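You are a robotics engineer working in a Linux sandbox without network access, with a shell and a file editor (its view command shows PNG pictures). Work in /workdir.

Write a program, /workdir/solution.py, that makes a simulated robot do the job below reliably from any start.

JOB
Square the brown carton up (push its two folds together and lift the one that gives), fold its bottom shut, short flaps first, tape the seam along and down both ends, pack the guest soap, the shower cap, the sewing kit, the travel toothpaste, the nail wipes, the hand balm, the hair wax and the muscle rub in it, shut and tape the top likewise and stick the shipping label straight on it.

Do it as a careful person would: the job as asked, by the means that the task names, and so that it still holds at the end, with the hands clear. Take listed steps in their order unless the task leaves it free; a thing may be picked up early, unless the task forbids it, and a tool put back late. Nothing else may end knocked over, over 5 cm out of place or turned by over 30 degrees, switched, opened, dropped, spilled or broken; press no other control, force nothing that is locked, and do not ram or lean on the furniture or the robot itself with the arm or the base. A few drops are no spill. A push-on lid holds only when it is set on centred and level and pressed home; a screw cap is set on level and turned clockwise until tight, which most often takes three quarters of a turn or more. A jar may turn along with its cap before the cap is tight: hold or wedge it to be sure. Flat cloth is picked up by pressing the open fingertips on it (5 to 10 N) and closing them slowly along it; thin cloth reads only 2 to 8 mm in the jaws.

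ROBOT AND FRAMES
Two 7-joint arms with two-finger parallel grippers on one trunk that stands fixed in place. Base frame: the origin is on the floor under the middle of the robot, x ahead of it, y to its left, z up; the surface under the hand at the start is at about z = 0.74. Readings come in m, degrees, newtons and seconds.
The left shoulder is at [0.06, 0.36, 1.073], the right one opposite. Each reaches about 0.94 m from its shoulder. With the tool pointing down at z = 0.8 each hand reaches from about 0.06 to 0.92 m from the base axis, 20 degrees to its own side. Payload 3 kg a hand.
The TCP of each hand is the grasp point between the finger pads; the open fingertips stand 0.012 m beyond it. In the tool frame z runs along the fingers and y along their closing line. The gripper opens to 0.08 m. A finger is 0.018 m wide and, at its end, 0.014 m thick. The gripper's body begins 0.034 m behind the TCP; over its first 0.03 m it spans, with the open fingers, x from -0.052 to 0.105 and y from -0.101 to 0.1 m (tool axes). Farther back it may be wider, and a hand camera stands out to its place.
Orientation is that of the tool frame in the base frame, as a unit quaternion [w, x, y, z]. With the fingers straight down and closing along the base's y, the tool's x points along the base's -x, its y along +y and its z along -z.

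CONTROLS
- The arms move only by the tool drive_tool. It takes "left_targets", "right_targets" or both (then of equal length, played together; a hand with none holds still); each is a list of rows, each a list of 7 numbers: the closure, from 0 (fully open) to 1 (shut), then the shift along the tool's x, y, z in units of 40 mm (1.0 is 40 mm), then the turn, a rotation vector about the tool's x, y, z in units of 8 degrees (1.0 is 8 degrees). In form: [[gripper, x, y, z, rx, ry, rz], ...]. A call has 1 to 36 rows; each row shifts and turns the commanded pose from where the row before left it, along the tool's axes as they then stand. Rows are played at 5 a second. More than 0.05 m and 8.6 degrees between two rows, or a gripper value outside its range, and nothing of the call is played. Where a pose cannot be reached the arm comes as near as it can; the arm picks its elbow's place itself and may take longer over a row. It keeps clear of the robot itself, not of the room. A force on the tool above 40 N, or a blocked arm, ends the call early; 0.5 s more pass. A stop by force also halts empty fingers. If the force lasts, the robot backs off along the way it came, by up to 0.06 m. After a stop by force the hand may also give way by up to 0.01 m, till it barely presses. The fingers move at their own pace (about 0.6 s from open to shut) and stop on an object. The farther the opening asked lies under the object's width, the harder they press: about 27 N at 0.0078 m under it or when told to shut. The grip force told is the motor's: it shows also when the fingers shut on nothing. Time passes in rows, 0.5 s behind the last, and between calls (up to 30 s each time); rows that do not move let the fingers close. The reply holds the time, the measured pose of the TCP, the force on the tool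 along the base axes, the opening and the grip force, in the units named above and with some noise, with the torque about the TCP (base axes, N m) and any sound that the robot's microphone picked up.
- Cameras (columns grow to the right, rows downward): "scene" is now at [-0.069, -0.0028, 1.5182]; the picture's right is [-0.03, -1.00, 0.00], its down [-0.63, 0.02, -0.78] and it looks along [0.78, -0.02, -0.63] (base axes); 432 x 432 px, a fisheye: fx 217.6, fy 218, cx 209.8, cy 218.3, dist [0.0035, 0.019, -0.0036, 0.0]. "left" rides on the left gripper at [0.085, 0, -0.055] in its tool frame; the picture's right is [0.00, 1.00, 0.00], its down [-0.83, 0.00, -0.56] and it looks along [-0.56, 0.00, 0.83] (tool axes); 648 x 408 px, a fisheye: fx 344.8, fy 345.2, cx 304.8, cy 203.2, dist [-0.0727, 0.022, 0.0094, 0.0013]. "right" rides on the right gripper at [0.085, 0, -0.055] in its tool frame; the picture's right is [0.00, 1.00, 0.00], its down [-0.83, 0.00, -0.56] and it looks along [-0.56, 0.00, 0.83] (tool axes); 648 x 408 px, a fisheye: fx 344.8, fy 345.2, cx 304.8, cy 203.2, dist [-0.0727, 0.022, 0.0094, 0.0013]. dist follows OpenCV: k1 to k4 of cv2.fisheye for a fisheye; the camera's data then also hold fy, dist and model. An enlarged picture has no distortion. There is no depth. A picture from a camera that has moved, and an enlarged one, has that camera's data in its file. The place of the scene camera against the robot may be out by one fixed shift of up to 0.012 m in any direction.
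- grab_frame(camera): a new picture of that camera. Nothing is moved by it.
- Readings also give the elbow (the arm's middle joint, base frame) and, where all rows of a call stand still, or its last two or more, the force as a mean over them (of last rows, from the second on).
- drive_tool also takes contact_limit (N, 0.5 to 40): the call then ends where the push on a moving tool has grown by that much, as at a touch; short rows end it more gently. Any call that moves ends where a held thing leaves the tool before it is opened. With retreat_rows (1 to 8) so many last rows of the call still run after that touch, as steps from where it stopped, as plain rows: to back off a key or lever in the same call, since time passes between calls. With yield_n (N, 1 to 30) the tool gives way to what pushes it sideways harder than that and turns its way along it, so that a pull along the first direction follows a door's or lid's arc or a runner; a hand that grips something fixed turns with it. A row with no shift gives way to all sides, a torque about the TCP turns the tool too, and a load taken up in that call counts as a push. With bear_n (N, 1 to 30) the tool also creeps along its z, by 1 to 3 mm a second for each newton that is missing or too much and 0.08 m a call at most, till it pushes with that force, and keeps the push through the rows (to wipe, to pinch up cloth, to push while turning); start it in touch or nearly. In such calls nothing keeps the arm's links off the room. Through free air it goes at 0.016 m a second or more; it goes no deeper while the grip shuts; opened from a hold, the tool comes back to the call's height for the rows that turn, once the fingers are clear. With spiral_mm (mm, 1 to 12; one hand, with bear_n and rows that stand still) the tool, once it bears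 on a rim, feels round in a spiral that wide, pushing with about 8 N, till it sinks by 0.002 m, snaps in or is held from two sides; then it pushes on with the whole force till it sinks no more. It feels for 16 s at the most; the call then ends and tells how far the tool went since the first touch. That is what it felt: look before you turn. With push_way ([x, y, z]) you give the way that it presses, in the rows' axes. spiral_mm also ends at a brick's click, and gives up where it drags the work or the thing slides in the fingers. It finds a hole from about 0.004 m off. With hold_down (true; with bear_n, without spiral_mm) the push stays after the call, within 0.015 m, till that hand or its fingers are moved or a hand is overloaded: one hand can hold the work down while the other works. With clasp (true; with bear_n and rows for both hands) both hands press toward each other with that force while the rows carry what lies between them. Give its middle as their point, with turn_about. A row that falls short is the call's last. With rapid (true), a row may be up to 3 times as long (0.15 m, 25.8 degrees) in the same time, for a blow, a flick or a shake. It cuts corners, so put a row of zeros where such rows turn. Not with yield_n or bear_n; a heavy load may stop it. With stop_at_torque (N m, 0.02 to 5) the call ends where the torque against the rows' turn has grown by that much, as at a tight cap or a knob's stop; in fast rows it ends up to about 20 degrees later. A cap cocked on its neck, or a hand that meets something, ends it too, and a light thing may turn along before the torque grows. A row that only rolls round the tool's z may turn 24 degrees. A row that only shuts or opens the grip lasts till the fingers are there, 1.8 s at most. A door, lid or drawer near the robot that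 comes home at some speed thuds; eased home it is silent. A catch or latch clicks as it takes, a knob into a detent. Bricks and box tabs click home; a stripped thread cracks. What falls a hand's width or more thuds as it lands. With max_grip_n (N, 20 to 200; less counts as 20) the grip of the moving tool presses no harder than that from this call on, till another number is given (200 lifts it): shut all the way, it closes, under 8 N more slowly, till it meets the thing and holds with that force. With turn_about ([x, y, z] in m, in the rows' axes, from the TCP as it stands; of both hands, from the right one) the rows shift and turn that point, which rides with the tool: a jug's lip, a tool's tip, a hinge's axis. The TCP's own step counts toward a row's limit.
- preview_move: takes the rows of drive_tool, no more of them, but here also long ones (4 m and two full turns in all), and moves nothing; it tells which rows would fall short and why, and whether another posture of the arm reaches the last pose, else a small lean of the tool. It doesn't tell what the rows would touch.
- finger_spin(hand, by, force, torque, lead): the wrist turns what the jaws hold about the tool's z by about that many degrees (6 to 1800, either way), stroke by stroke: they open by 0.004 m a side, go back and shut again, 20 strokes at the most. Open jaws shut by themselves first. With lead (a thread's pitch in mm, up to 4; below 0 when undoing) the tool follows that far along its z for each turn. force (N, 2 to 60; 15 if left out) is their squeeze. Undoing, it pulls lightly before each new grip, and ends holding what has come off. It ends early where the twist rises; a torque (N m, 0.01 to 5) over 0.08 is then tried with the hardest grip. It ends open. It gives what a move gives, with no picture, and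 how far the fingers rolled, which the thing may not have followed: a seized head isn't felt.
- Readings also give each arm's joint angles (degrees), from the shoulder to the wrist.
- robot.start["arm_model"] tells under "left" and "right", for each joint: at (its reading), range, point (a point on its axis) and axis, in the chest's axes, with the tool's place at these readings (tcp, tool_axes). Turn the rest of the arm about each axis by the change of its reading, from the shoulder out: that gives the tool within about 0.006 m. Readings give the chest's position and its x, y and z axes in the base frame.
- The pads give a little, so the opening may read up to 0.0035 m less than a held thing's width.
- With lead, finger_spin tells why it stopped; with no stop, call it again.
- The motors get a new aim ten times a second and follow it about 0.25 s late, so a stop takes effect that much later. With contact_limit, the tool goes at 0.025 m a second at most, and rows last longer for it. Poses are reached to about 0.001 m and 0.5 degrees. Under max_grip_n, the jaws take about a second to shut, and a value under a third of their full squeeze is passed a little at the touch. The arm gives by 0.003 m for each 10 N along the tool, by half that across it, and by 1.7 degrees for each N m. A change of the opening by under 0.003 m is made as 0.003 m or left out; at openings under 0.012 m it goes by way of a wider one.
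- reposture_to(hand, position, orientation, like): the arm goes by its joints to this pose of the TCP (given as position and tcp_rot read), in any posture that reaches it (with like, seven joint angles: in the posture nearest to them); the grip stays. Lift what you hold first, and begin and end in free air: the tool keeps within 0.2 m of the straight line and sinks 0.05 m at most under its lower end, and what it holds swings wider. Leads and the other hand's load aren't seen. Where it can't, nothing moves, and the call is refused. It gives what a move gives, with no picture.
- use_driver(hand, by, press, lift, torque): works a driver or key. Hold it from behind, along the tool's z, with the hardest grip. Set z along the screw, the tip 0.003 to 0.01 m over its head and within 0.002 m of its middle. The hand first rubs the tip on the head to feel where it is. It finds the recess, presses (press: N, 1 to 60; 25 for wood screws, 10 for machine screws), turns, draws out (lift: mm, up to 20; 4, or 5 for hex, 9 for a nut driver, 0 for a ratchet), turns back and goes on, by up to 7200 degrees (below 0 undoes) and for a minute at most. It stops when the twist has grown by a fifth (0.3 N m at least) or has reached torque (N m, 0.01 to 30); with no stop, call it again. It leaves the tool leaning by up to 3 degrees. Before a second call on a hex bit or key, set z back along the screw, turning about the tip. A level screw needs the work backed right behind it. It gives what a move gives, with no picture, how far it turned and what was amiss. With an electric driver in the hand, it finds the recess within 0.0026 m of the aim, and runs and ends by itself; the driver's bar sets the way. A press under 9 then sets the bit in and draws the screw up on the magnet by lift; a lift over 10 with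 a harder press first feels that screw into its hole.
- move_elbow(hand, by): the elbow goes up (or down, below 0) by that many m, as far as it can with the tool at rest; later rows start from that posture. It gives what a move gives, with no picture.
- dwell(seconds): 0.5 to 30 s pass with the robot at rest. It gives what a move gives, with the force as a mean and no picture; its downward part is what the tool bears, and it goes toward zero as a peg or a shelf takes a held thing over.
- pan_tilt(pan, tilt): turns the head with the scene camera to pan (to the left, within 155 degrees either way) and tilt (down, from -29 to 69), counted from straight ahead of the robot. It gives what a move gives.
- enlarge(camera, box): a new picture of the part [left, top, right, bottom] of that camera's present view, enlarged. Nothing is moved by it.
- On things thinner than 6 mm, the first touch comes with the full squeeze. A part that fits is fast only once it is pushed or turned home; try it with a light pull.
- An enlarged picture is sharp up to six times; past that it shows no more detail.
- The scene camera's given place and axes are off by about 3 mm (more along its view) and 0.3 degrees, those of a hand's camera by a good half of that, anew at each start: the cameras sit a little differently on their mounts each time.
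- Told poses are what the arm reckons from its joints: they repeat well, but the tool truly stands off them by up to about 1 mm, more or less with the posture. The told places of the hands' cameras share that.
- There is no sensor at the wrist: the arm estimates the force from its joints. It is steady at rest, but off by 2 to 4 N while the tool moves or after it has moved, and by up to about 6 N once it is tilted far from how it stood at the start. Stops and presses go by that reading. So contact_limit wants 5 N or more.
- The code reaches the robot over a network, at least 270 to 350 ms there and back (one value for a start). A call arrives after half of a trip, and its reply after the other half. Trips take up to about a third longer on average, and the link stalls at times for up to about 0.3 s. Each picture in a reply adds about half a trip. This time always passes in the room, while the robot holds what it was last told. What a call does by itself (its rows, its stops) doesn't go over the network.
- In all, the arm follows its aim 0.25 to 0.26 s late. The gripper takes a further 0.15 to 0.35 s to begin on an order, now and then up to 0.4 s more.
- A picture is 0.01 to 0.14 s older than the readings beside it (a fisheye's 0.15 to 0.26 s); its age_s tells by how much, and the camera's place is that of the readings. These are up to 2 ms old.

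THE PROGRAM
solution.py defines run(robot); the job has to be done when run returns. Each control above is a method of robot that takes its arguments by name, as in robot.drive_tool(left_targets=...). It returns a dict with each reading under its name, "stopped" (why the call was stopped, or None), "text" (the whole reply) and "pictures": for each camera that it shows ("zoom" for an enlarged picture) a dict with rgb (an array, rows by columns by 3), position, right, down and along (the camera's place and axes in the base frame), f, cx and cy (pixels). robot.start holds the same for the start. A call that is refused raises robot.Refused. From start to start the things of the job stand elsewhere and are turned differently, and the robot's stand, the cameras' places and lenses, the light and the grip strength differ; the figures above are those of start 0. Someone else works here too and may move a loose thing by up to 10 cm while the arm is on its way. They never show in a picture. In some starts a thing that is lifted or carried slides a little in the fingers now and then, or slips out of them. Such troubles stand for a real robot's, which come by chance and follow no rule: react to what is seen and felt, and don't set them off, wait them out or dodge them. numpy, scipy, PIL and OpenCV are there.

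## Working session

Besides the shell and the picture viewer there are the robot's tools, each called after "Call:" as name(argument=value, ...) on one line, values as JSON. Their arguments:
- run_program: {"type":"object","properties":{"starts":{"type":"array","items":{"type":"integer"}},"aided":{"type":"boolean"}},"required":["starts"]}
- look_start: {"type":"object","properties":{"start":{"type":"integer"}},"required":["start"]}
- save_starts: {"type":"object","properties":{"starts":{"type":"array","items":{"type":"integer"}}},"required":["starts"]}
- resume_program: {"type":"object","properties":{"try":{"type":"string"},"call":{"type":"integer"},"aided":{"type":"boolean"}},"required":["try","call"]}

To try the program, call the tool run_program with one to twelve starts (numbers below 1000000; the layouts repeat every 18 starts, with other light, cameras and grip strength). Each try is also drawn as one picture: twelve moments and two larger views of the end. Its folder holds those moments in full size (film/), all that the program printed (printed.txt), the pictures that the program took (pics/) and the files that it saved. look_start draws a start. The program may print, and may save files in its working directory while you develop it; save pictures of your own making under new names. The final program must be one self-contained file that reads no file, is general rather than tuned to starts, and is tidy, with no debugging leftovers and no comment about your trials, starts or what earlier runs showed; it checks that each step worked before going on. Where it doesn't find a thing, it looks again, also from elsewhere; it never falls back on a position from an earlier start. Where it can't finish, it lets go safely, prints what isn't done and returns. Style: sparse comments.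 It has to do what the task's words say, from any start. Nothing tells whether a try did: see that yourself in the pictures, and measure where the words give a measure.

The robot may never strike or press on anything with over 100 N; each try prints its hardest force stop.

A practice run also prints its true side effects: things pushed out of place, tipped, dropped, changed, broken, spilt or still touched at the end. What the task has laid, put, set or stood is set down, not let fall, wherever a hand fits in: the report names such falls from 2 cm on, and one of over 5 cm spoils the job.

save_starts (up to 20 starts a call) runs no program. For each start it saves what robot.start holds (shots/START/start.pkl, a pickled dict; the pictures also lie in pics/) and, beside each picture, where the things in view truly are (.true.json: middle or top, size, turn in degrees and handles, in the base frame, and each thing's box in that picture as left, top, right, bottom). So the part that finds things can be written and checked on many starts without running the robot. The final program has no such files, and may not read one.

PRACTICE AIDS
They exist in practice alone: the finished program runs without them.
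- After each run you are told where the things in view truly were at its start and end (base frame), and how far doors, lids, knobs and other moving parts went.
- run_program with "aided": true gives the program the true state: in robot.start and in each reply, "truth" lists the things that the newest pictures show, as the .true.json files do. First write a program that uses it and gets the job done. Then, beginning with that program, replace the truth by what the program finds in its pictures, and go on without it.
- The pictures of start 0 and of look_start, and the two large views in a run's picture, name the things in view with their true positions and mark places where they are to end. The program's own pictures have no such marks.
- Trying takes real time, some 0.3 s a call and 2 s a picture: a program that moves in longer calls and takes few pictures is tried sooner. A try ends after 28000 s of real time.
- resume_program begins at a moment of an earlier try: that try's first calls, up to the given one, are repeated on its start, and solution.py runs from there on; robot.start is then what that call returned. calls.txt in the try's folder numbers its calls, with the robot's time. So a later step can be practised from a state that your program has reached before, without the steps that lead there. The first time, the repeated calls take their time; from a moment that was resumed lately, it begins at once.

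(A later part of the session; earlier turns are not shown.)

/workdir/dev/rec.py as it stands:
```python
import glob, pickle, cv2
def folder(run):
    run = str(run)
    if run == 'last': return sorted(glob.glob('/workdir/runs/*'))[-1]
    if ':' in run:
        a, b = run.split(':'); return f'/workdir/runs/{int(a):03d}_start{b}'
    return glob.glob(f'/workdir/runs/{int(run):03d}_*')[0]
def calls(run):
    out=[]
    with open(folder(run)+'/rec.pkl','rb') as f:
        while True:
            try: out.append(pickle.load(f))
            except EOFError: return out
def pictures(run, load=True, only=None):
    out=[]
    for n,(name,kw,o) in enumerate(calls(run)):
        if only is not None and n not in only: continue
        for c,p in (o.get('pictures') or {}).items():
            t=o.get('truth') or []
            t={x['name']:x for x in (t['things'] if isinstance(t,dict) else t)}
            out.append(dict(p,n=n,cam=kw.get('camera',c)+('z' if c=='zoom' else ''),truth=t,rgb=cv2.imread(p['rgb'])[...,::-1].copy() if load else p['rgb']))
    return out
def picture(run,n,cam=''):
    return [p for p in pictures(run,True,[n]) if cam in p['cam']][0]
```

Call:
run_program(starts=[131,132,133,134], aided=false)

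```text
start 131: the program ran to its end; ended at 950 s after 401 calls; force stops 0; side effects: guest soap was let fall 4 cm into its place; shower cap was let fall 4 cm into its place; sewing kit was let fall 4 cm into its place; hand balm was let fall 3 cm into its place; muscle rub was let fall 2 cm into its place; picture: runs/095_start131/film.png
truly, at the start (base frame, m): brown carton middle [0.666, -0.025, 0.742], turned -94.0 degrees; guest soap middle [0.62, 0.146, 0.753], turned -153.0 degrees; brown carton inside top [0.621, -0.023, 0.818], turned -94.0 degrees; shower cap middle [0.879, 0.028, 0.752], turned 168.0 degrees; sewing kit middle [0.717, 0.188, 0.751], turned 98.0 degrees; travel toothpaste middle [0.721, 0.119, 0.753], turned -10.0 degrees; nail wipes middle [0.57, 0.363, 0.755], turned 115.0 degrees; hand balm middle [0.898, 0.29, 0.758], turned 18.0 degrees; hair wax middle [0.753, 0.379, 0.758], turned 2.0 degrees; muscle rub middle [0.835, 0.356, 0.758], turned -54.0 degrees; shipping label middle [0.795, -0.505, 0.815], turned -90.0 degrees; brown carton back bottom flap middle [0.568, -0.169, 0.751], turned to 0.0 degrees (shut 90.0, open 0.0); brown carton back wall middle [0.656, -0.175, 0.751], turned to 178.0 degrees (shut 90.0, open 0.0); brown carton back top flap middle [0.745, -0.181, 0.751], turned to 0.0 degrees (shut 90.0, open 0.0); brown carton front bottom flap middle [0.577, -0.02, 0.742], turned to 0.0 degrees (shut 90.0, open 0.0); brown carton left bottom flap middle [0.583, 0.015, 0.748], turned to 0.0 degrees (shut 90.0, open 0.0)
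truly, at the end (base frame, m): brown carton middle [0.641, 0.08, 0.792], turned -1.0 degrees; shipping label middle [0.645, -0.03, 0.846], turned -91.0 degrees; brown carton front top flap middle [0.64, 0.041, 0.843], turned to 90.1 degrees (shut 90.0, open 0.0); brown carton left top flap middle [0.569, 0.006, 0.839], turned to 89.8 degrees (shut 90.0, open 0.0); brown carton back top flap middle [0.645, -0.036, 0.843], turned to 90.1 degrees (shut 90.0, open 0.0); brown carton back wall middle [0.644, -0.074, 0.792], turned to 92.5 degrees (shut 90.0, open 0.0); brown carton left wall middle [0.531, 0.005, 0.792], turned to 87.5 degrees (shut 90.0, open 0.0); red tape gun middle [0.718, -0.373, 0.769], turned 2.0 degrees
truly, parts that move: brown carton back bottom flap turns from 90 (shut) to 0 (open) degrees: 0 at the start, 0 to 90.3 on the way, 90 at the end; brown carton back wall turns from 90 (shut) to 0 (open) degrees: 178 at the start, 45.3 to 178 on the way, 92.5 at the end; brown carton back top flap turns from 90 (shut) to 0 (open) degrees: 0 at the start, -139.9 to 90.3 on the way, 90.1 at the end; brown carton front bottom flap turns from 90 (shut) to 0 (open) degrees: 0 at the start, -0.6 to 90.3 on the way, 90 at the end; brown carton left bottom flap turns from 90 (shut) to 0 (open) degrees: 0 at the start, 0 to 164.2 on the way, 89.7 at the end; brown carton front top flap turns from 90 (shut) to 0 (open) degrees: 0 at the start, -136 to 90.3 on the way, 90.1 at the end; brown carton left wall turns from 90 (shut) to 0 (open) degrees: 2 at the start, 2 to 134.7 on the way, 87.5 at the end; brown carton left top flap turns from 90 (shut) to 0 (open) degrees: 0 at the start, 0 to 107.9 on the way, 89.8 at the end

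start 132: the program ran to its end; ended at 929 s after 387 calls; force stops 0; side effects: guest soap was let fall 4 cm into its place; shower cap was let fall 4 cm into its place; sewing kit was let fall 4 cm into its place; hand balm was let fall 3 cm into its place; hair wax was let fall 3 cm into its place; muscle rub was let fall 3 cm into its place; picture: runs/095_start132/film.png
truly, at the start (base frame, m): brown carton middle [0.705, -0.015, 0.742], turned -90.0 degrees; guest soap middle [0.579, 0.194, 0.753], turned 109.0 degrees; brown carton inside top [0.66, -0.015, 0.818], turned -90.0 degrees; shower cap middle [0.849, 0.311, 0.752], turned 38.0 degrees; sewing kit middle [0.658, 0.178, 0.751], turned -14.0 degrees; travel toothpaste middle [0.903, 0.216, 0.753], turned -35.0 degrees; nail wipes middle [0.61, 0.378, 0.755], turned -101.0 degrees; hand balm middle [0.677, 0.325, 0.758], turned -24.0 degrees; hair wax middle [0.812, 0.131, 0.758], turned 23.0 degrees; muscle rub middle [0.905, 0.102, 0.758], turned -172.0 degrees; shipping label middle [0.795, -0.505, 0.815], turned -90.0 degrees; brown carton back wall middle [0.705, -0.165, 0.751], turned to 178.0 degrees (shut 90.0, open 0.0); brown carton back bottom flap middle [0.616, -0.165, 0.751], turned to 0.0 degrees (shut 90.0, open 0.0); brown carton back top flap middle [0.794, -0.165, 0.751], turned to 0.0 degrees (shut 90.0, open 0.0); red tape gun middle [0.719, -0.371, 0.769], turned 2.0 degrees; brown carton front bottom flap middle [0.616, -0.015, 0.742], turned to 0.0 degrees (shut 90.0, open 0.0)
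truly, at the end (base frame, m): brown carton middle [0.634, 0.081, 0.792], turned 1.0 degrees; shipping label middle [0.64, -0.032, 0.845], turned -87.0 degrees; brown carton front top flap middle [0.634, 0.043, 0.843], turned to 90.1 degrees (shut 90.0, open 0.0); brown carton left top flap middle [0.565, 0.005, 0.839], turned to 89.8 degrees (shut 90.0, open 0.0); brown carton back top flap middle [0.642, -0.034, 0.843], turned to 90.1 degrees (shut 90.0, open 0.0); brown carton back wall middle [0.643, -0.072, 0.792], turned to 92.5 degrees (shut 90.0, open 0.0); brown carton left wall middle [0.526, 0.002, 0.792], turned to 87.5 degrees (shut 90.0, open 0.0); red tape gun middle [0.719, -0.361, 0.769], turned 0.0 degrees; brown carton right wall middle [0.75, 0.007, 0.792], turned to 87.5 degrees (shut 90.0, open 0.0)
truly, parts that move: brown carton back wall turns from 90 (shut) to 0 (open) degrees: 178 at the start, 45 to 178 on the way, 92.5 at the end; brown carton back bottom flap turns from 90 (shut) to 0 (open) degrees: 0 at the start, 0 to 90.3 on the way, 90 at the end; brown carton back top flap turns from 90 (shut) to 0 (open) degrees: 0 at the start, -140.1 to 90.3 on the way, 90.1 at the end; brown carton front bottom flap turns from 90 (shut) to 0 (open) degrees: 0 at the start, -0.7 to 90.3 on the way, 90 at the end; brown carton left bottom flap turns from 90 (shut) to 0 (open) degrees: 0 at the start, 0 to 162.6 on the way, 89.7 at the end; brown carton left wall turns from 90 (shut) to 0 (open) degrees: 2 at the start, 2 to 135 on the way, 87.5 at the end; brown carton left top flap turns from 90 (shut) to 0 (open) degrees: 0 at the start, -0.4 to 106.6 on the way, 89.8 at the end; brown carton front top flap turns from 90 (shut) to 0 (open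) degrees: 0 at the start, -136.4 to 90.3 on the way, 90.1 at the end

start 133: the program ran to its end; ended at 915 s after 379 calls; force stops 0; side effects: guest soap was let fall 4 cm into its place; shower cap was let fall 4 cm into its place; sewing kit was let fall 4 cm into its place; hand balm was let fall 3 cm into its place; hair wax was let fall 2 cm into its place; muscle rub was let fall 3 cm into its place; picture: runs/095_start133/film.png
truly, at the start (base frame, m): brown carton middle [0.705, -0.015, 0.742], turned -90.0 degrees; guest soap middle [0.62, 0.294, 0.753], turned 109.0 degrees; brown carton inside top [0.66, -0.015, 0.818], turned -90.0 degrees; shower cap middle [0.891, 0.089, 0.752], turned -66.0 degrees; sewing kit middle [0.884, 0.362, 0.751], turned 147.0 degrees; travel toothpaste middle [0.689, 0.187, 0.753], turned -134.0 degrees; nail wipes middle [0.874, -0.019, 0.755], turned 129.0 degrees; hand balm middle [0.778, 0.28, 0.758], turned 148.0 degrees; hair wax middle [0.75, 0.361, 0.758], turned 42.0 degrees; muscle rub middle [0.652, 0.387, 0.758], turned 1.0 degrees; shipping label middle [0.795, -0.505, 0.815], turned -90.0 degrees; brown carton back bottom flap middle [0.616, -0.165, 0.751], turned to 0.0 degrees (shut 90.0, open 0.0); brown carton back wall middle [0.705, -0.165, 0.751], turned to 178.0 degrees (shut 90.0, open 0.0); brown carton front bottom flap middle [0.616, -0.015, 0.742], turned to 0.0 degrees (shut 90.0, open 0.0); brown carton left bottom flap middle [0.62, 0.02, 0.748], turned to 0.0 degrees (shut 90.0, open 0.0); red tape gun middle [0.719, -0.371, 0.769], turned 2.0 degrees
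truly, at the end (base frame, m): brown carton middle [0.641, 0.076, 0.792], turned 1.0 degrees; shipping label middle [0.643, -0.038, 0.846], turned -88.0 degrees; brown carton front top flap middle [0.641, 0.038, 0.843], turned to 90.2 degrees (shut 90.0, open 0.0); brown carton back top flap middle [0.649, -0.039, 0.843], turned to 90.2 degrees (shut 90.0, open 0.0); brown carton left top flap middle [0.571, -0.001, 0.839], turned to 89.8 degrees (shut 90.0, open 0.0); brown carton back wall middle [0.65, -0.078, 0.792], turned to 92.6 degrees (shut 90.0, open 0.0); brown carton left wall middle [0.533, -0.003, 0.792], turned to 87.4 degrees (shut 90.0, open 0.0); red tape gun middle [0.719, -0.37, 0.769], turned 1.0 degrees
truly, parts that move: brown carton back bottom flap turns from 90 (shut) to 0 (open) degrees: 0 at the start, 0 to 90.3 on the way, 90 at the end; brown carton back wall turns from 90 (shut) to 0 (open) degrees: 178 at the start, 45 to 178 on the way, 92.6 at the end; brown carton front bottom flap turns from 90 (shut) to 0 (open) degrees: 0 at the start, -0.4 to 90.3 on the way, 90 at the end; brown carton left bottom flap turns from 90 (shut) to 0 (open) degrees: 0 at the start, 0 to 166.3 on the way, 89.7 at the end; brown carton back top flap turns from 90 (shut) to 0 (open) degrees: 0 at the start, -140.3 to 90.3 on the way, 90.2 at the end; brown carton left wall turns from 90 (shut) to 0 (open) degrees: 2 at the start, 2 to 135 on the way, 87.4 at the end; brown carton left top flap turns from 90 (shut) to 0 (open) degrees: 0 at the start, 0 to 108.3 on the way, 89.8 at the end; brown carton front top flap turns from 90 (shut) to 0 (open) degrees: 0 at the start, -139.5 to 90.3 on the way, 90.2 at the end

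start 134: the program ran to its end; ended at 1009 s after 442 calls; force stops 0; side effects: guest soap was let fall 3 cm into its place; shower cap was let fall 2 cm into its place; sewing kit was let fall 4 cm into its place; muscle rub was let fall 3 cm into its place; picture: runs/095_start134/film.png
truly, at the start (base frame, m): brown carton middle [0.705, 0.035, 0.742], turned -90.0 degrees; guest soap middle [0.718, 0.224, 0.753], turned 69.0 degrees; brown carton inside top [0.66, 0.035, 0.818], turned -90.0 degrees; shower cap middle [0.894, 0.11, 0.752], turned 107.0 degrees; sewing kit middle [0.876, 0.272, 0.751], turned -83.0 degrees; travel toothpaste middle [0.878, -0.061, 0.753], turned -78.0 degrees; nail wipes middle [0.809, 0.408, 0.755], turned -143.0 degrees; hand balm middle [0.583, 0.211, 0.758], turned 81.0 degrees; hair wax middle [0.7, 0.392, 0.758], turned -112.0 degrees; muscle rub middle [0.767, 0.293, 0.758], turned 92.0 degrees; shipping label middle [0.795, -0.455, 0.815], turned -90.0 degrees; brown carton back bottom flap middle [0.616, -0.115, 0.751], turned to 0.0 degrees (shut 90.0, open 0.0); brown carton back wall middle [0.705, -0.115, 0.751], turned to 178.0 degrees (shut 90.0, open 0.0); red tape gun middle [0.719, -0.321, 0.769], turned 2.0 degrees; brown carton back top flap middle [0.794, -0.115, 0.751], turned to 0.0 degrees (shut 90.0, open 0.0); brown carton front bottom flap middle [0.616, 0.035, 0.742], turned to 0.0 degrees (shut 90.0, open 0.0)
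truly, at the end (base frame, m): brown carton middle [0.638, 0.098, 0.792], turned 0.0 degrees; brown carton inside top [0.638, 0.021, 0.748], turned 0.0 degrees; shipping label middle [0.694, -0.522, 0.975], turned 0.0 degrees; label feeder middle [0.821, -0.455, 0.777], turned -90.0 degrees; red tape gun middle [0.713, -0.315, 0.769], turned 1.0 degrees; brown carton front top flap middle [0.638, 0.06, 0.843], turned to 90.2 degrees (shut 90.0, open 0.0); brown carton left top flap middle [0.568, 0.022, 0.839], turned to 89.9 degrees (shut 90.0, open 0.0); brown carton left wall middle [0.53, 0.02, 0.792], turned to 87.5 degrees (shut 90.0, open 0.0); brown carton right top flap middle [0.715, 0.02, 0.839], turned to 89.9 degrees (shut 90.0, open 0.0)
truly, parts that move: brown carton back bottom flap turns from 90 (shut) to 0 (open) degrees: 0 at the start, 0 to 90.3 on the way, 90 at the end; brown carton back wall turns from 90 (shut) to 0 (open) degrees: 178 at the start, 45 to 178 on the way, 92.5 at the end; brown carton back top flap turns from 90 (shut) to 0 (open) degrees: 0 at the start, -138.2 to 90.3 on the way, 90.2 at the end; brown carton front bottom flap turns from 90 (shut) to 0 (open) degrees: 0 at the start, -0.6 to 90.3 on the way, 90 at the end; brown carton left bottom flap turns from 90 (shut) to 0 (open) degrees: 0 at the start, 0 to 165.2 on the way, 89.7 at the end; brown carton left wall turns from 90 (shut) to 0 (open) degrees: 2 at the start, 2 to 135 on the way, 87.5 at the end; brown carton left top flap turns from 90 (shut) to 0 (open) degrees: 0 at the start, 0 to 109.5 on the way, 89.9 at the end; brown carton front top flap turns from 90 (shut) to 0 (open) degrees: 0 at the start, -139.5 to 90.3 on the way, 90.2 at the end
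Stopped because the label is not where it was. Not done: sticking the label on
```

```bash
cd /workdir; tail -n 45 runs/095_start134/calls.txt | cut -c1-220; ls runs/095_start134/ runs/095_start134/film; ls runs/095_start134/pics | tail -30
```

```text
398 941.1 s drive_tool
399 944.7 s drive_tool
400 950.2 s drive_tool
401 951.6 s drive_tool
402 953.3 s drive_tool
403 958.5 s drive_tool
404 958.9 s grab_frame
405 959.5 s grab_frame
406 961.0 s drive_tool
407 962.0 s drive_tool
408 963.2 s drive_tool
409 965.6 s drive_tool
410 966.0 s grab_frame
411 966.6 s grab_frame
412 969.4 s drive_tool
413 969.8 s grab_frame
414 970.4 s grab_frame
415 973.9 s drive_tool
416 974.2 s grab_frame
417 974.8 s grab_frame
418 976.8 s drive_tool
419 977.1 s grab_frame
420 977.7 s grab_frame
421 981.0 s drive_tool
422 981.3 s grab_frame
423 982.7 s drive_tool
424 983.9 s drive_tool
425 985.5 s drive_tool
426 988.3 s drive_tool
427 988.6 s grab_frame
428 989.2 s grab_frame
429 992.1 s drive_tool
430 992.4 s grab_frame
431 993.1 s grab_frame
432 996.4 s drive_tool
433 996.7 s grab_frame
434 997.4 s grab_frame
435 999.2 s drive_tool
436 999.5 s grab_frame
437 1000.2 s grab_frame
438 1003.4 s drive_tool
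439 1003.8 s grab_frame
440 1005.1 s drive_tool
441 1006.4 s drive_tool
442 1008.5 s drive_tool
runs/095_start134/:
calls.txt
film
film.png
pics
printed.txt
solution.py

runs/095_start134/film:
00_0s.png
01_39s.png
02_69s.png
03_110s.png
04_173s.png
05_242s.png
06_305s.png
07_439s.png
08_609s.png
09_791s.png
10_883s.png
11_1009s.png
466_right.json
466_right.png
468_left.json
468_left.png
469_right.json
469_right.png
471_left.json
471_left.png
472_right.json
472_right.png
475_right.json
475_right.png
480_left.json
480_left.png
481_right.json
481_right.png
483_left.json
483_left.png
484_right.json
484_right.png
486_left.json
486_left.png
487_right.json
487_right.png
489_left.json
489_left.png
490_right.json
490_right.png
492_right.json
492_right.png
```

View /workdir/runs/095_start134/film.png

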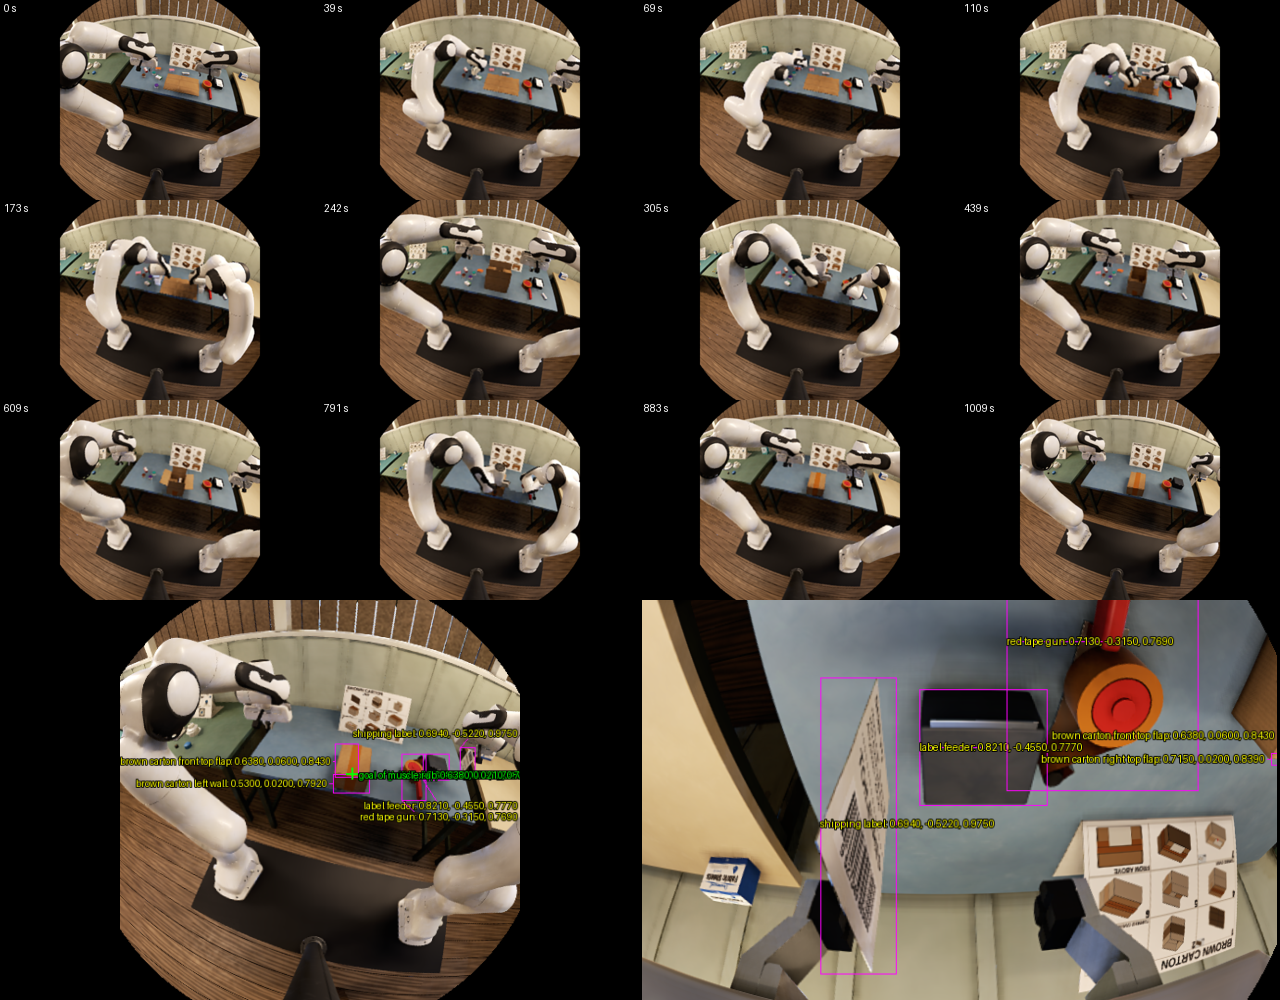

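```bash
cd /workdir; grep -n -A12 'def pinning\|def laying\|def pinching\|def fingertip' src/g_poses.py; grep -n 'LABEL' src/a_base.py src/b_shapes.py src/g_poses.py; grep -n -A22 'def find_stuck_label\|def find_label' src/d_find.py; sed -n 1,120p src/e_arms.py; sed -n 378,404p runs/095_start134/calls.txt; ls runs/095_start134/pics/*.png | tail -24 | xargs -n1 basename | tr '\n' ' '
```

```text
112:def pinching(back):
113-    """Fingers above and below the label's overhang, pointing at the line where it bends up from the feeder."""
114-    return tool((-.019, 0, LABEL_HEIGHT + .0005), 0, 56, 90) @ shift(0, 0, -.0315 - back)
115-
116-
117:def laying(slope, x, z):
118-    return LABEL_PLACE @ tool((x, 0, z), 0, 90 - slope, 90)
119-
120-
121:def pinning(x, y, gap, lean):
122-    """The nearer finger of the open left hand on the label."""
123-    return shift(x, y, gap) @ turn('y', -3) @ fingertip((.0325, 0, 0), -90, lean, -1)
src/a_base.py:21:LABEL_HEIGHT, LABEL_LONG, LABEL_WIDE = 0.075, 0.114, 0.076
src/b_shapes.py:7:LABEL = [block((-LABEL_LONG / 2, LABEL_LONG / 2), (-LABEL_WIDE / 2, LABEL_WIDE / 2), [LABEL_HEIGHT])]
src/b_shapes.py:8:FEEDER = LABEL + [block((-.03, .08), (-.058, .058), (0, LABEL_HEIGHT))]
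src/g_poses.py:104:LABEL_PLACE = shift(0, -.036, TOP)
src/g_poses.py:114:    return tool((-.019, 0, LABEL_HEIGHT + .0005), 0, 56, 90) @ shift(0, 0, -.0315 - back)
src/g_poses.py:118:    return LABEL_PLACE @ tool((x, 0, z), 0, 90 - slope, 90)
49:def find_label(views, table):
50-    """A white patch of the label's width, with the dark feeder round it."""
51-    whites = [cv2.morphologyEx(white, cv2.MORPH_CLOSE, disc(9)) > .5 for white in Plan.of(views, View.white, LABEL_HEIGHT)]
52-    dark = Plan.of(views, lambda v: (v.light < -.45) & (v.strength < .3), LABEL_HEIGHT).max(0)
53-    inner = sum(Plan.depth(narrow(white, .095) & table) > .025 for white in (*whites, np.any(whites, 0)))
54-    x, y, likeness = Plan.peak(inner * cv2.GaussianBlur(dark, (0, 0), 15), .06)
55-    pose, fit = Evidence(views, lambda v: 2. * v.white() - 1).locate(LABEL, x, y, range(-75, 90, 15))
56-    return flat(*pose[:2, 3], wrap(yaw_of(pose), 180)) if likeness > .08 and fit > .35 else None
57-
58-
59:def find_stuck_label(views, place):
60-    """The label's pose, if it lies near the place where it should stick."""
61-    def shape(x, y, yaw):
62-        return placed(place @ flat(x, y, yaw, -LABEL_HEIGHT), LABEL)
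63-    evidence = Evidence(views, lambda v: 2. * v.white() - 1)
64-    best = evidence.fit(shape, [(0, 0, 0)], (.008, .008, 6))
65-    return place @ flat(*best, 0) if np.hypot(*best[:2]) < .05 and evidence.agreement(shape(*best)) > .2 else None
66-
67-
68-def find_tube(views, table, others):
69-    """The pose of the carton that lies on its side, and the angle between its walls."""
70-    evidence = card_evidence(views, table, others)
71-    x, y, _ = Plan.peak(Plan.of(views, lambda v: v.coloured(CARD_HUE, .3)).sum(0) * table, .25)
72-
73-    def shape(x, y, yaw, angle):
74-        return placed(flat(x, y, yaw), tube_shape(max(angle, 0)))
75-
76-    def refined(yaw):
77-        starts = [(x - back, y + WIDE / 2 * cos(angle), yaw, angle) for back in (0, .06) for angle in (1, 30, 55, 80)]
78-        return evidence.fit(shape, starts, (.02, .02, 6, 8), 6)
79-    *pose, angle = best = max(map(refined, (-25, 0, 25)), key=lambda p: evidence.covered(shape(*p)))
80-    return (flat(*pose), max(angle, 0)) if abs(pose[2]) < 60 and evidence.explains(shape(*best)) else None
81-


# ---------------------------------------------------------------- moving

def heading_of(T):
    return np.degrees(np.arctan2(-T[..., 1, 0] - T[..., 0, 1], T[..., 1, 1] - T[..., 0, 0]))


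def from_shoulder(hand, point):
    return point - (.06, .36 * SIDE[hand], 1.073)


def twist(hand, T):
    """How far the wrist is rolled from the middle of its range."""
    out = from_shoulder(hand, T[..., :3, 3])
    return wrap(heading_of(T) - np.degrees(np.arctan2(out[..., 1], out[..., 0])) + 45 * SIDE[hand])


def reachable(hand, T, limit=.708):
    wrist = from_shoulder(hand, T[..., :3, 3] - .2104 * T[..., :3, 2])
    along = (wrist * T[..., :3, 2]).sum(-1)
    across = np.sqrt((wrist ** 2).sum(-1) - along ** 2)
    cramped = (across < .31) & (np.hypot(along, across) < .62)
    return (np.hypot(along, across - .088) < limit) & (abs(twist(hand, T)) < 155) & ~cramped


def sweep(hand, A, B, count=5):
    """Poses from A to B, with the wrist rolling the way round that it can."""
    by = wrap(heading_of(B) - heading_of(A))
    if max(A[2, 2], B[2, 2]) < -.6:
        by += 360 * round((twist(hand, B) - twist(hand, A) - by) / 360)
    return [blend(A, B @ turn('z', by), share) @ turn('z', -by * share) for share in np.linspace(0, 1, count)]


class Arms:
    def __init__(self, robot):
        self.robot, self.now, self.sounds = robot, robot.start, []
        self.aim = {hand: self.pose(hand) for hand in SIDE}
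        self.opening = {hand: self.width(hand) for hand in SIDE}

    def pose(self, hand):
        T = shift(self.now[hand + '_position'])
        T[:3, :3] = Rotation.from_quat(np.roll(self.now[hand + '_tcp_rot'], -1)).as_matrix()
        return T

    def width(self, hand):
        return self.now[hand + '_width']

    def squeeze(self):
        """The force with which the hands press what lies between them."""
        return (self.now['left_force'][1] - self.now['right_force'][1]) / 2

    def view(self, hand):
        return View(self.robot.grab_frame(camera=hand)['pictures'][hand], self.pose(hand), self.width(hand))

    def sync(self, *hands, share=1.):
        """Takes the measured poses for the commanded ones, or in part, to follow their slow drift."""
        for hand in hands:
            self.aim[hand] = blend(self.aim[hand], self.pose(hand), share)

    def row(self, hand, T):
        step, self.aim[hand] = inverse(self.aim[hand]) @ T, T
        return [float(v) for v in (np.clip(1 - self.opening[hand] / .08, 0, 1), *step[:3, 3] / .04, *np.degrees(rotvec(step)) / 8)]

    def go(self, left=None, right=None, speed=.22, spin=40., rest=0, **options):
        """Drives the hands, in step, through a pose or a list of poses each."""
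        paths = {hand: [self.aim[hand], *np.reshape(path, (-1, 4, 4))]
                 for hand, path in zip(SIDE, (left, right)) if path is not None}
        legs = max(map(len, paths.values())) - 1
        paths = {hand: path + path[-1:] * (legs + 2 - len(path)) for hand, path in paths.items()}
        rows = [5 * max(max(np.divide(apart(*path[i:i + 2]), (speed, spin))) for path in paths.values()) for i in range(legs)]
        marks = np.cumsum([0] + [n + 1e-9 if n < 2 else np.ceil(n) for n in rows])
        steps = np.interp(np.linspace(0, marks[-1], int(np.ceil(marks[-1])) + 1)[1:], marks, range(legs + 1))
        steps = [*steps] + [legs] * rest
        for first in range(0, len(steps), 36):
            targets = {hand + '_targets': [self.row(hand, blend(*path[int(s):int(s) + 2], s % 1)) for s in steps[first:first + 36]]
                       for hand, path in paths.items()}
            self.now = self.robot.drive_tool(**targets, **options)
            self.sounds += re.findall(r'\w+', ' '.join(re.findall(r'^heard:(.*)', self.now['text'], re.M)))
            if self.now['stopped']:
                self.sync(*paths)
                raise Trouble(self.now['stopped'])
            if 'out of reach' in self.now['text']:
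                self.sync(*paths)
        if any((np.array(apart(self.aim[hand], path[-1])) > (.006, 4)).any() for hand, path in paths.items()):
            raise Trouble('a pose is out of reach')

    def travel(self, height, speed=.22, **goals):
        """Up to a height, across and down to the goals, all of it in free air."""
        def lifted(T):
            return raised(T, max(0, height - T[2, 3]))
        self.go(**{hand: sweep(hand, lifted(self.aim[hand]), lifted(goal)) + [goal] for hand, goal in goals.items()},
                speed=speed, rest=1)
        self.sync(*goals, share=.3)

    def move_by(self, speed=.15, **shifts):
        self.go(**{hand: shift(by) @ self.aim[hand] for hand, by in shifts.items()}, speed=speed)

    def jaws(self, hand, opening):
        self.opening[hand] = opening
        self.go(**{hand: self.aim[hand]}, rest=3)
        return self.width(hand)

    def joint(self, hand, number):
        return self.now[hand + '_joint angles'][number - 1]

    def wound(self, hand):
        return abs(self.joint(hand, 3))

    def unwind(self, hand):
        """Turns the upper arm back to its middle while the tool keeps its pose, if there is a way."""
        q, T = self.now[hand + '_joint angles'], self.aim[hand]
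        try:
            self.now = self.robot.reposture_to(
                hand=hand, position=T[:3, 3].tolist(), like=[q[0] + q[2], -15, 0, q[3], 0, q[5], q[6]],
                orientation=np.roll(Rotation.from_matrix(T[:3, :3]).as_quat(), 1).tolist())
        except self.robot.Refused:
            return
        if self.now['stopped']:
            self.sync(hand)
378 886.0 s grab_frame
379 887.8 s drive_tool
380 889.4 s reposture_to
381 889.7 s grab_frame
382 890.5 s grab_frame
383 894.0 s drive_tool
384 894.3 s grab_frame
385 898.3 s drive_tool
386 901.7 s drive_tool
387 903.5 s drive_tool
388 905.6 s drive_tool
389 907.9 s drive_tool
390 911.5 s drive_tool
391 914.7 s drive_tool
392 921.6 s drive_tool
393 925.9 s drive_tool
394 930.3 s drive_tool
395 934.7 s drive_tool
396 936.8 s drive_tool
397 938.6 s drive_tool
398 941.1 s drive_tool
399 944.7 s drive_tool
400 950.2 s drive_tool
401 951.6 s drive_tool
402 953.3 s drive_tool
403 958.5 s drive_tool
404 958.9 s grab_frame
429_right.png 432_left.png 433_right.png 435_right.png 456_left.png 457_right.png 462_left.png 463_right.png 465_left.png 466_right.png 468_left.png 469_right.png 471_left.png 472_right.png 475_right.png 480_left.png 481_right.png 483_left.png 484_right.png 486_left.png 487_right.png 489_left.png 490_right.png 492_right.png 
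```

```bash
cd /workdir; python3 - <<'E'
import cv2,glob,numpy as np
fs=sorted(glob.glob('runs/095_start134/pics/*.png'))[-22:-10]
ims=[]
for f in fs:
    im=cv2.imread(f); im=cv2.resize(im,(560,352)); cv2.putText(im,f.split('/')[-1],(5,20),0,.7,(0,255,255),2); ims.append(im)
cv2.imwrite('/tmp/a.png',np.vstack([np.hstack(ims[i:i+3]) for i in range(0,12,3)]))
E
```

```text
(no output)
```

View /tmp/a.png

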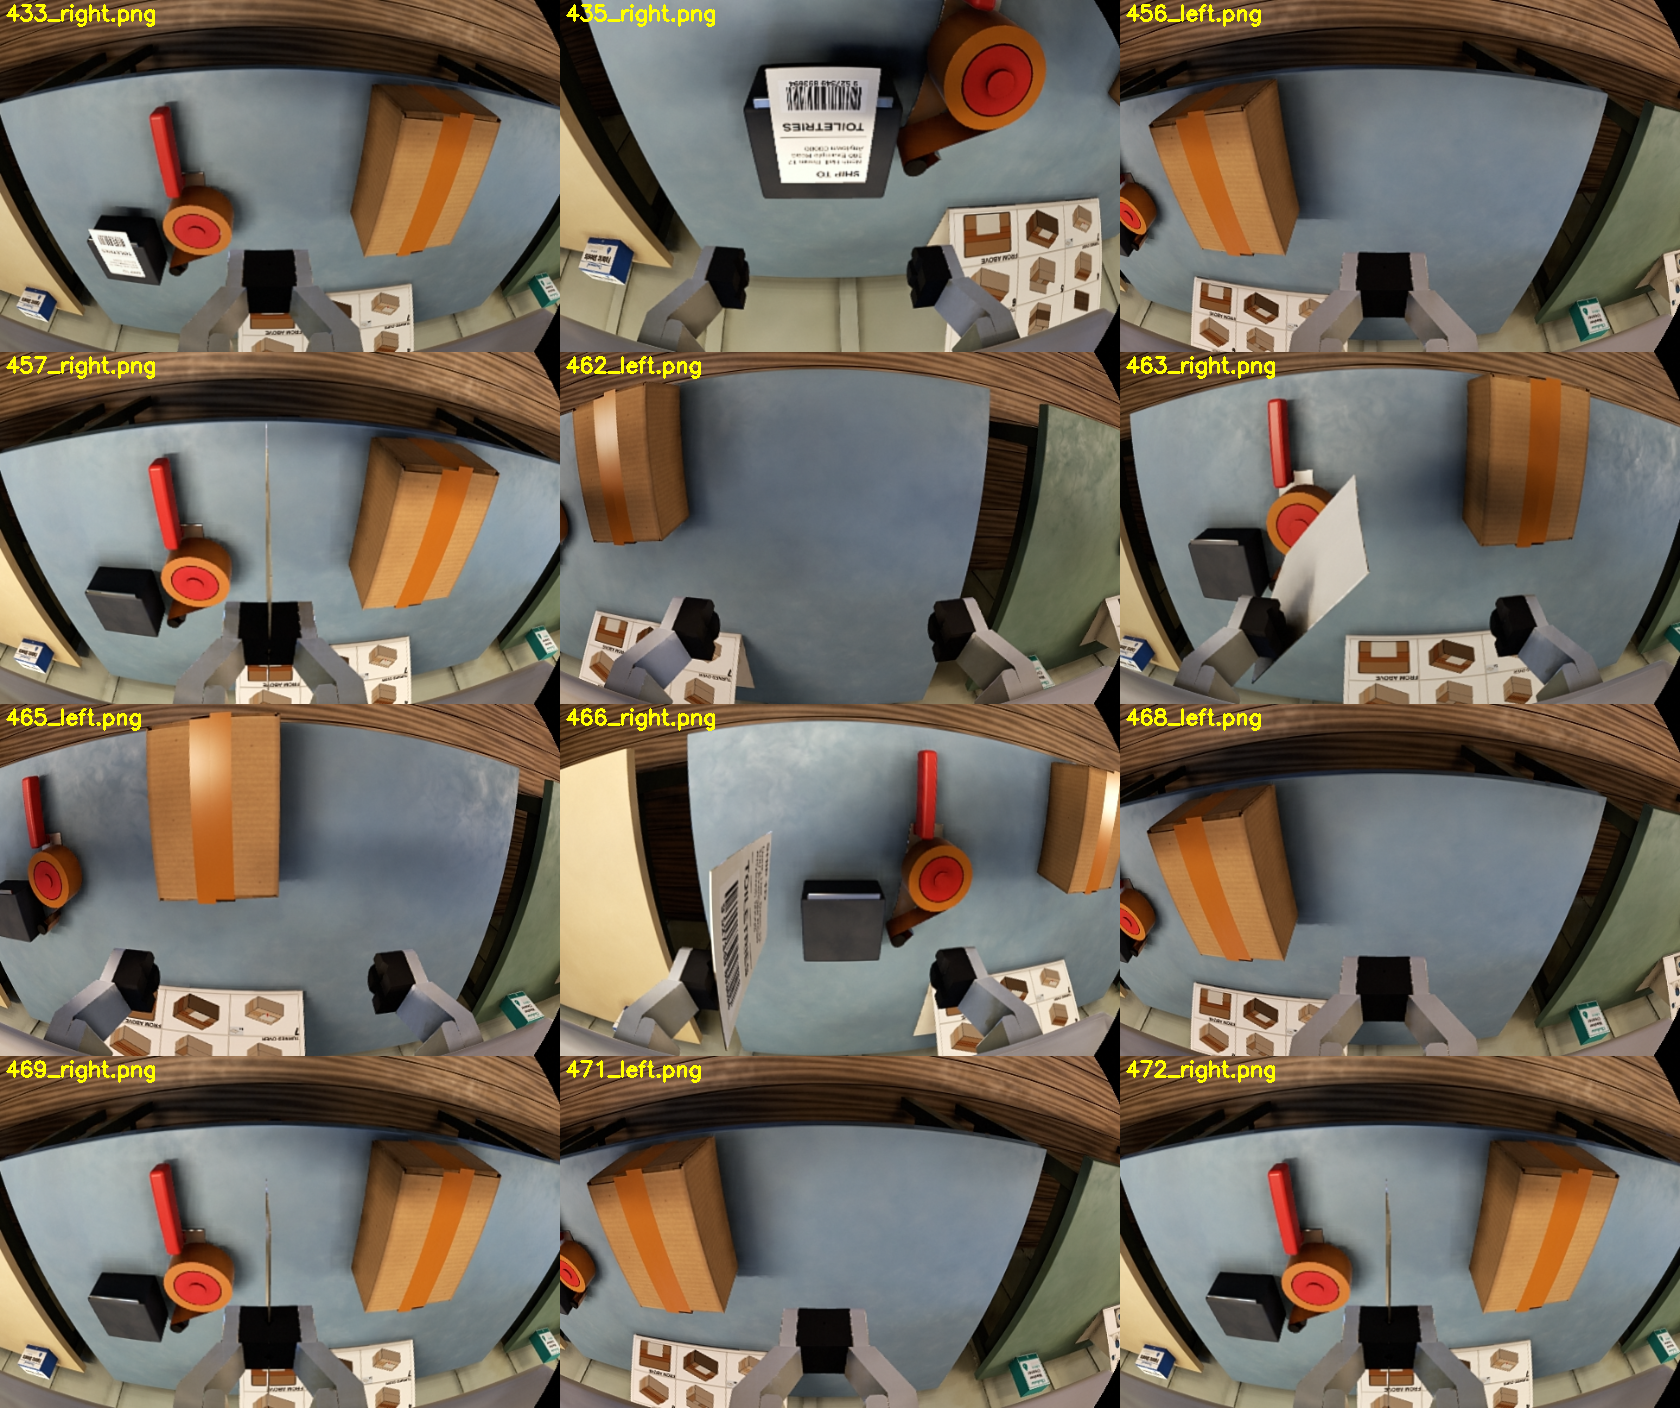

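```bash
cd /workdir; cat dev/log.sh dev/exp.sh; ls -d runs/08[5-9]* runs/09[01]* | tr '\n' ' '; grep -n GIVE src/a_base.py; for r in runs/*_start115 runs/*_start116 runs/*_start124; do echo $r; grep -n 'lay_label\|stick_label\|take_label' $r/printed.txt | head -5; tail -n 26 $r/printed.txt | cut -c1-230 | head -20; done; for s in 131 132 133; do tail -n 42 runs/095_start$s/calls.txt | awk '{printf "%s%.1f ", substr($4,1,1), $2-p; p=$2} END {print ""}'; done; sed -n 376,404p runs/095_start134/calls.txt | awk '{printf "%s%.1f ", substr($4,1,1), $2-p; p=$2} END {print ""}'
```

```text
#!/bin/bash
# log.sh run[:start] [fields, default pF] [from] [to]
python3 - "$1" "${2:-pF}" "${3:-0}" "${4:-99999}" <<'P'
import sys,re
sys.path.insert(0,'/workdir/dev')
from rec import folder
keep=sys.argv[2]; n=0; out=[]
for l in open(folder(sys.argv[1])+'/log.txt'):
    l=l.rstrip()
    if l.startswith('#'):
        n=int(l[1:].split()[0])
    if not int(sys.argv[3])<=n<=int(sys.argv[4]): continue
    if l.startswith('#'):
        hands=[h[0] for h in ('left','right') if h+'_targets' in l] or ['l','r']
        if 'b' in keep: hands=['l','r']
        if keep!='-' and 'enlarge' not in l and 'grab' not in l: out.append(re.sub(r'drive_tool |_targets|eft|ight| t=\S+','',l))
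    elif l.startswith('    !!'): out.append(f'  #{n}'+l[3:260])
    elif l.startswith('    '):
        if l[4] in hands and keep!='-':
            f=re.findall(r'(\w)=(\[[^\]]*\]|\S+)',l); out[-1]+=' |'+l[4]+' '+' '.join(k+v.replace(', ',' ') for k,v in f if k in keep)
    else: out.append(f'  #{n} '+l.replace("'",''))
print('\n'.join(out))
P
#!/bin/bash
# exp.sh file : solution = src + Spy + an experiment that defines exp(r)
cd /workdir; cat src/*.py dev/dbg.py dev/$1 > solution.py
cat >> solution.py <<'P'

def run(robot):
    import traceback
    r = Spy(robot)
    try: exp(r)
    except Exception: r.say('CRASH', traceback.format_exc()[-900:])
P
python3 -m py_compile solution.py
runs/085_start49 runs/086_start49 runs/087_start53 runs/087_start54 runs/087_start67 runs/087_start70 runs/088_start70 runs/089_start53 runs/090_start109 runs/090_start115 runs/090_start116 runs/090_start124 runs/091_start127 runs/091_start128 runs/091_start129 runs/091_start130 15:GIVE = 0.0003  # of the arm, for each newton along the tool
runs/090_start115
runs/090_start116
Stopped because the label is not where it was. Not done: sticking the label on
runs/090_start124
g849.1 g0.8 d1.8 g0.3 g0.8 d4.2 g0.4 d4.1 d3.6 d2.0 d1.9 d2.4 d3.7 d3.5 d6.8 d4.3 d4.4 d4.4 d2.1 d1.6 d2.6 d3.5 d5.4 d1.5 d1.6 d5.3 g0.4 g0.7 d4.3 d1.6 d1.7 d1.4 d2.5 d1.6 d1.5 d2.4 d1.8 d1.5 d1.9 d3.6 g0.5 g0.6 
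g824.3 d1.9 g0.4 g0.9 d4.3 g0.4 d4.2 d3.5 d1.9 d2.1 d2.4 d3.8 d3.4 d6.9 d4.5 d4.6 d4.5 d2.0 d1.9 d2.3 d3.7 d5.8 d1.7 d1.7 d5.3 r1.6 g0.3 g0.7 d4.4 d1.6 d1.7 d1.5 d2.5 d1.7 d1.5 d2.4 d1.7 d1.5 d1.9 d3.7 g0.4 g0.7 
g812.5 d1.9 g0.4 g0.7 d4.4 g0.3 d4.2 d3.6 d1.8 d2.1 d2.3 d3.7 d3.2 d6.9 d4.4 d4.5 d4.5 d2.0 d1.9 d2.4 d3.7 d5.4 d1.7 d1.6 d5.3 r1.7 g0.3 g0.7 d4.3 d1.7 d1.6 d1.6 d2.5 d1.6 d1.5 d2.4 d1.7 d1.4 d1.9 d3.6 g0.4 g0.6 
r884.9 g0.4 g0.7 d1.8 r1.6 g0.3 g0.8 d3.5 g0.3 d4.0 d3.4 d1.8 d2.1 d2.3 d3.6 d3.2 d6.9 d4.3 d4.4 d4.4 d2.1 d1.8 d2.5 d3.6 d5.5 d1.4 d1.7 d5.2 g0.4 
```

```bash
cd /workdir; for s in 115 116 124; do n=$(grep -c '^#' runs/090_start$s/log.txt); echo == $s $n; dev/log.sh 90:$s pFw 0 99999 | grep -v '^  #' | tail -n 200 | awk '/l p\[0\.6[6-9].* 0\.8[5-9]/ && !/\|r/' | tail -n 14 | cut -c1-170; done
```

```text
== 115 394
#208 l=3 |l p[0.6952 -0.0241 0.8895] F[0.0 -0.5 -0.2] w0.0362
#230 l=4 |l p[0.6889 -0.0278 0.8893] F[-0.5 -1.1 -0.6] w0.0264
#254 l=2 |l p[0.6937 0.0231 0.8883] F[-1.0 -0.5 -0.5] w0.0379
#370 l=5 |l p[0.6808 -0.019 0.8854] F[-1.8 0.0 0.8] w0.0
#371 l=3 |l p[0.6806 -0.019 0.8706] F[-2.0 0.7 1.5] w0.0
#372 l=4 |l p[0.6806 -0.0187 0.8595] F[-3.7 -0.7 8.1] w0.0
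#373 l=2 |l p[0.6807 -0.0186 0.8709] F[-0.9 -0.7 0.2] w0.0
#374 l=6 |l p[0.6818 -0.0586 0.8698] F[-1.1 -0.2 0.5] w0.0
#375 l=4 |l p[0.6817 -0.059 0.8596] F[-2.0 -0.3 5.8] w0.0
#376 l=2 |l p[0.6816 -0.059 0.8703] F[0.5 -1.1 1.4] w0.0
== 116 505
#260 l=2 |l p[0.6956 0.0402 0.8891] F[0.8 1.4 -1.8] w0.0378
#468 l=5 |l p[0.6855 -0.0012 0.8848] F[2.8 -0.5 -0.4] w0.0
#469 l=3 |l p[0.6852 -0.0007 0.8699] F[0.8 0.4 -1.2] w0.0
#470 l=4 |l p[0.6856 -0.001 0.8587] F[1.3 0.8 5.0] w0.0
#471 l=2 |l p[0.6849 -0.0007 0.8603] F[1.9 -0.1 -0.9] w0.0101
#472 l=4 |l p[0.685 -0.0008 0.8607] F[1.9 0.1 -1.0] w0.025
== 124 399
#201 l=2 |l p[0.6976 0.2873 0.8501] F[-0.1 -0.2 0.8] w0.041
#214 l=3 |l p[0.698 -0.0244 0.8884] F[0.6 1.3 -0.4] w0.0376
#236 l=3 |l p[0.6926 -0.0286 0.8883] F[1.5 2.1 0.6] w0.0262
#258 l=3 |l p[0.6979 0.0207 0.8887] F[-0.4 0.0 0.0] w0.0376
#376 l=5 |l p[0.684 -0.0203 0.8841] F[-0.9 -0.7 1.2] w0.0
#377 l=3 |l p[0.684 -0.0208 0.8686] F[-1.3 -1.9 4.4] w0.0
#378 l=4 |l p[0.6845 -0.0209 0.8591] F[-1.1 -1.8 10.0] w0.0
#379 l=2 |l p[0.6836 -0.0206 0.8689] F[0.6 -1.3 1.8] w0.0
#380 l=5 |l p[0.6836 -0.0608 0.8687] F[0.9 0.5 1.3] w0.0
#381 l=4 |l p[0.684 -0.0615 0.8593] F[-2.4 0.8 8.9] w0.0
#382 l=2 |l p[0.684 -0.061 0.869] F[1.2 -2.2 0.1] w0.0
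```

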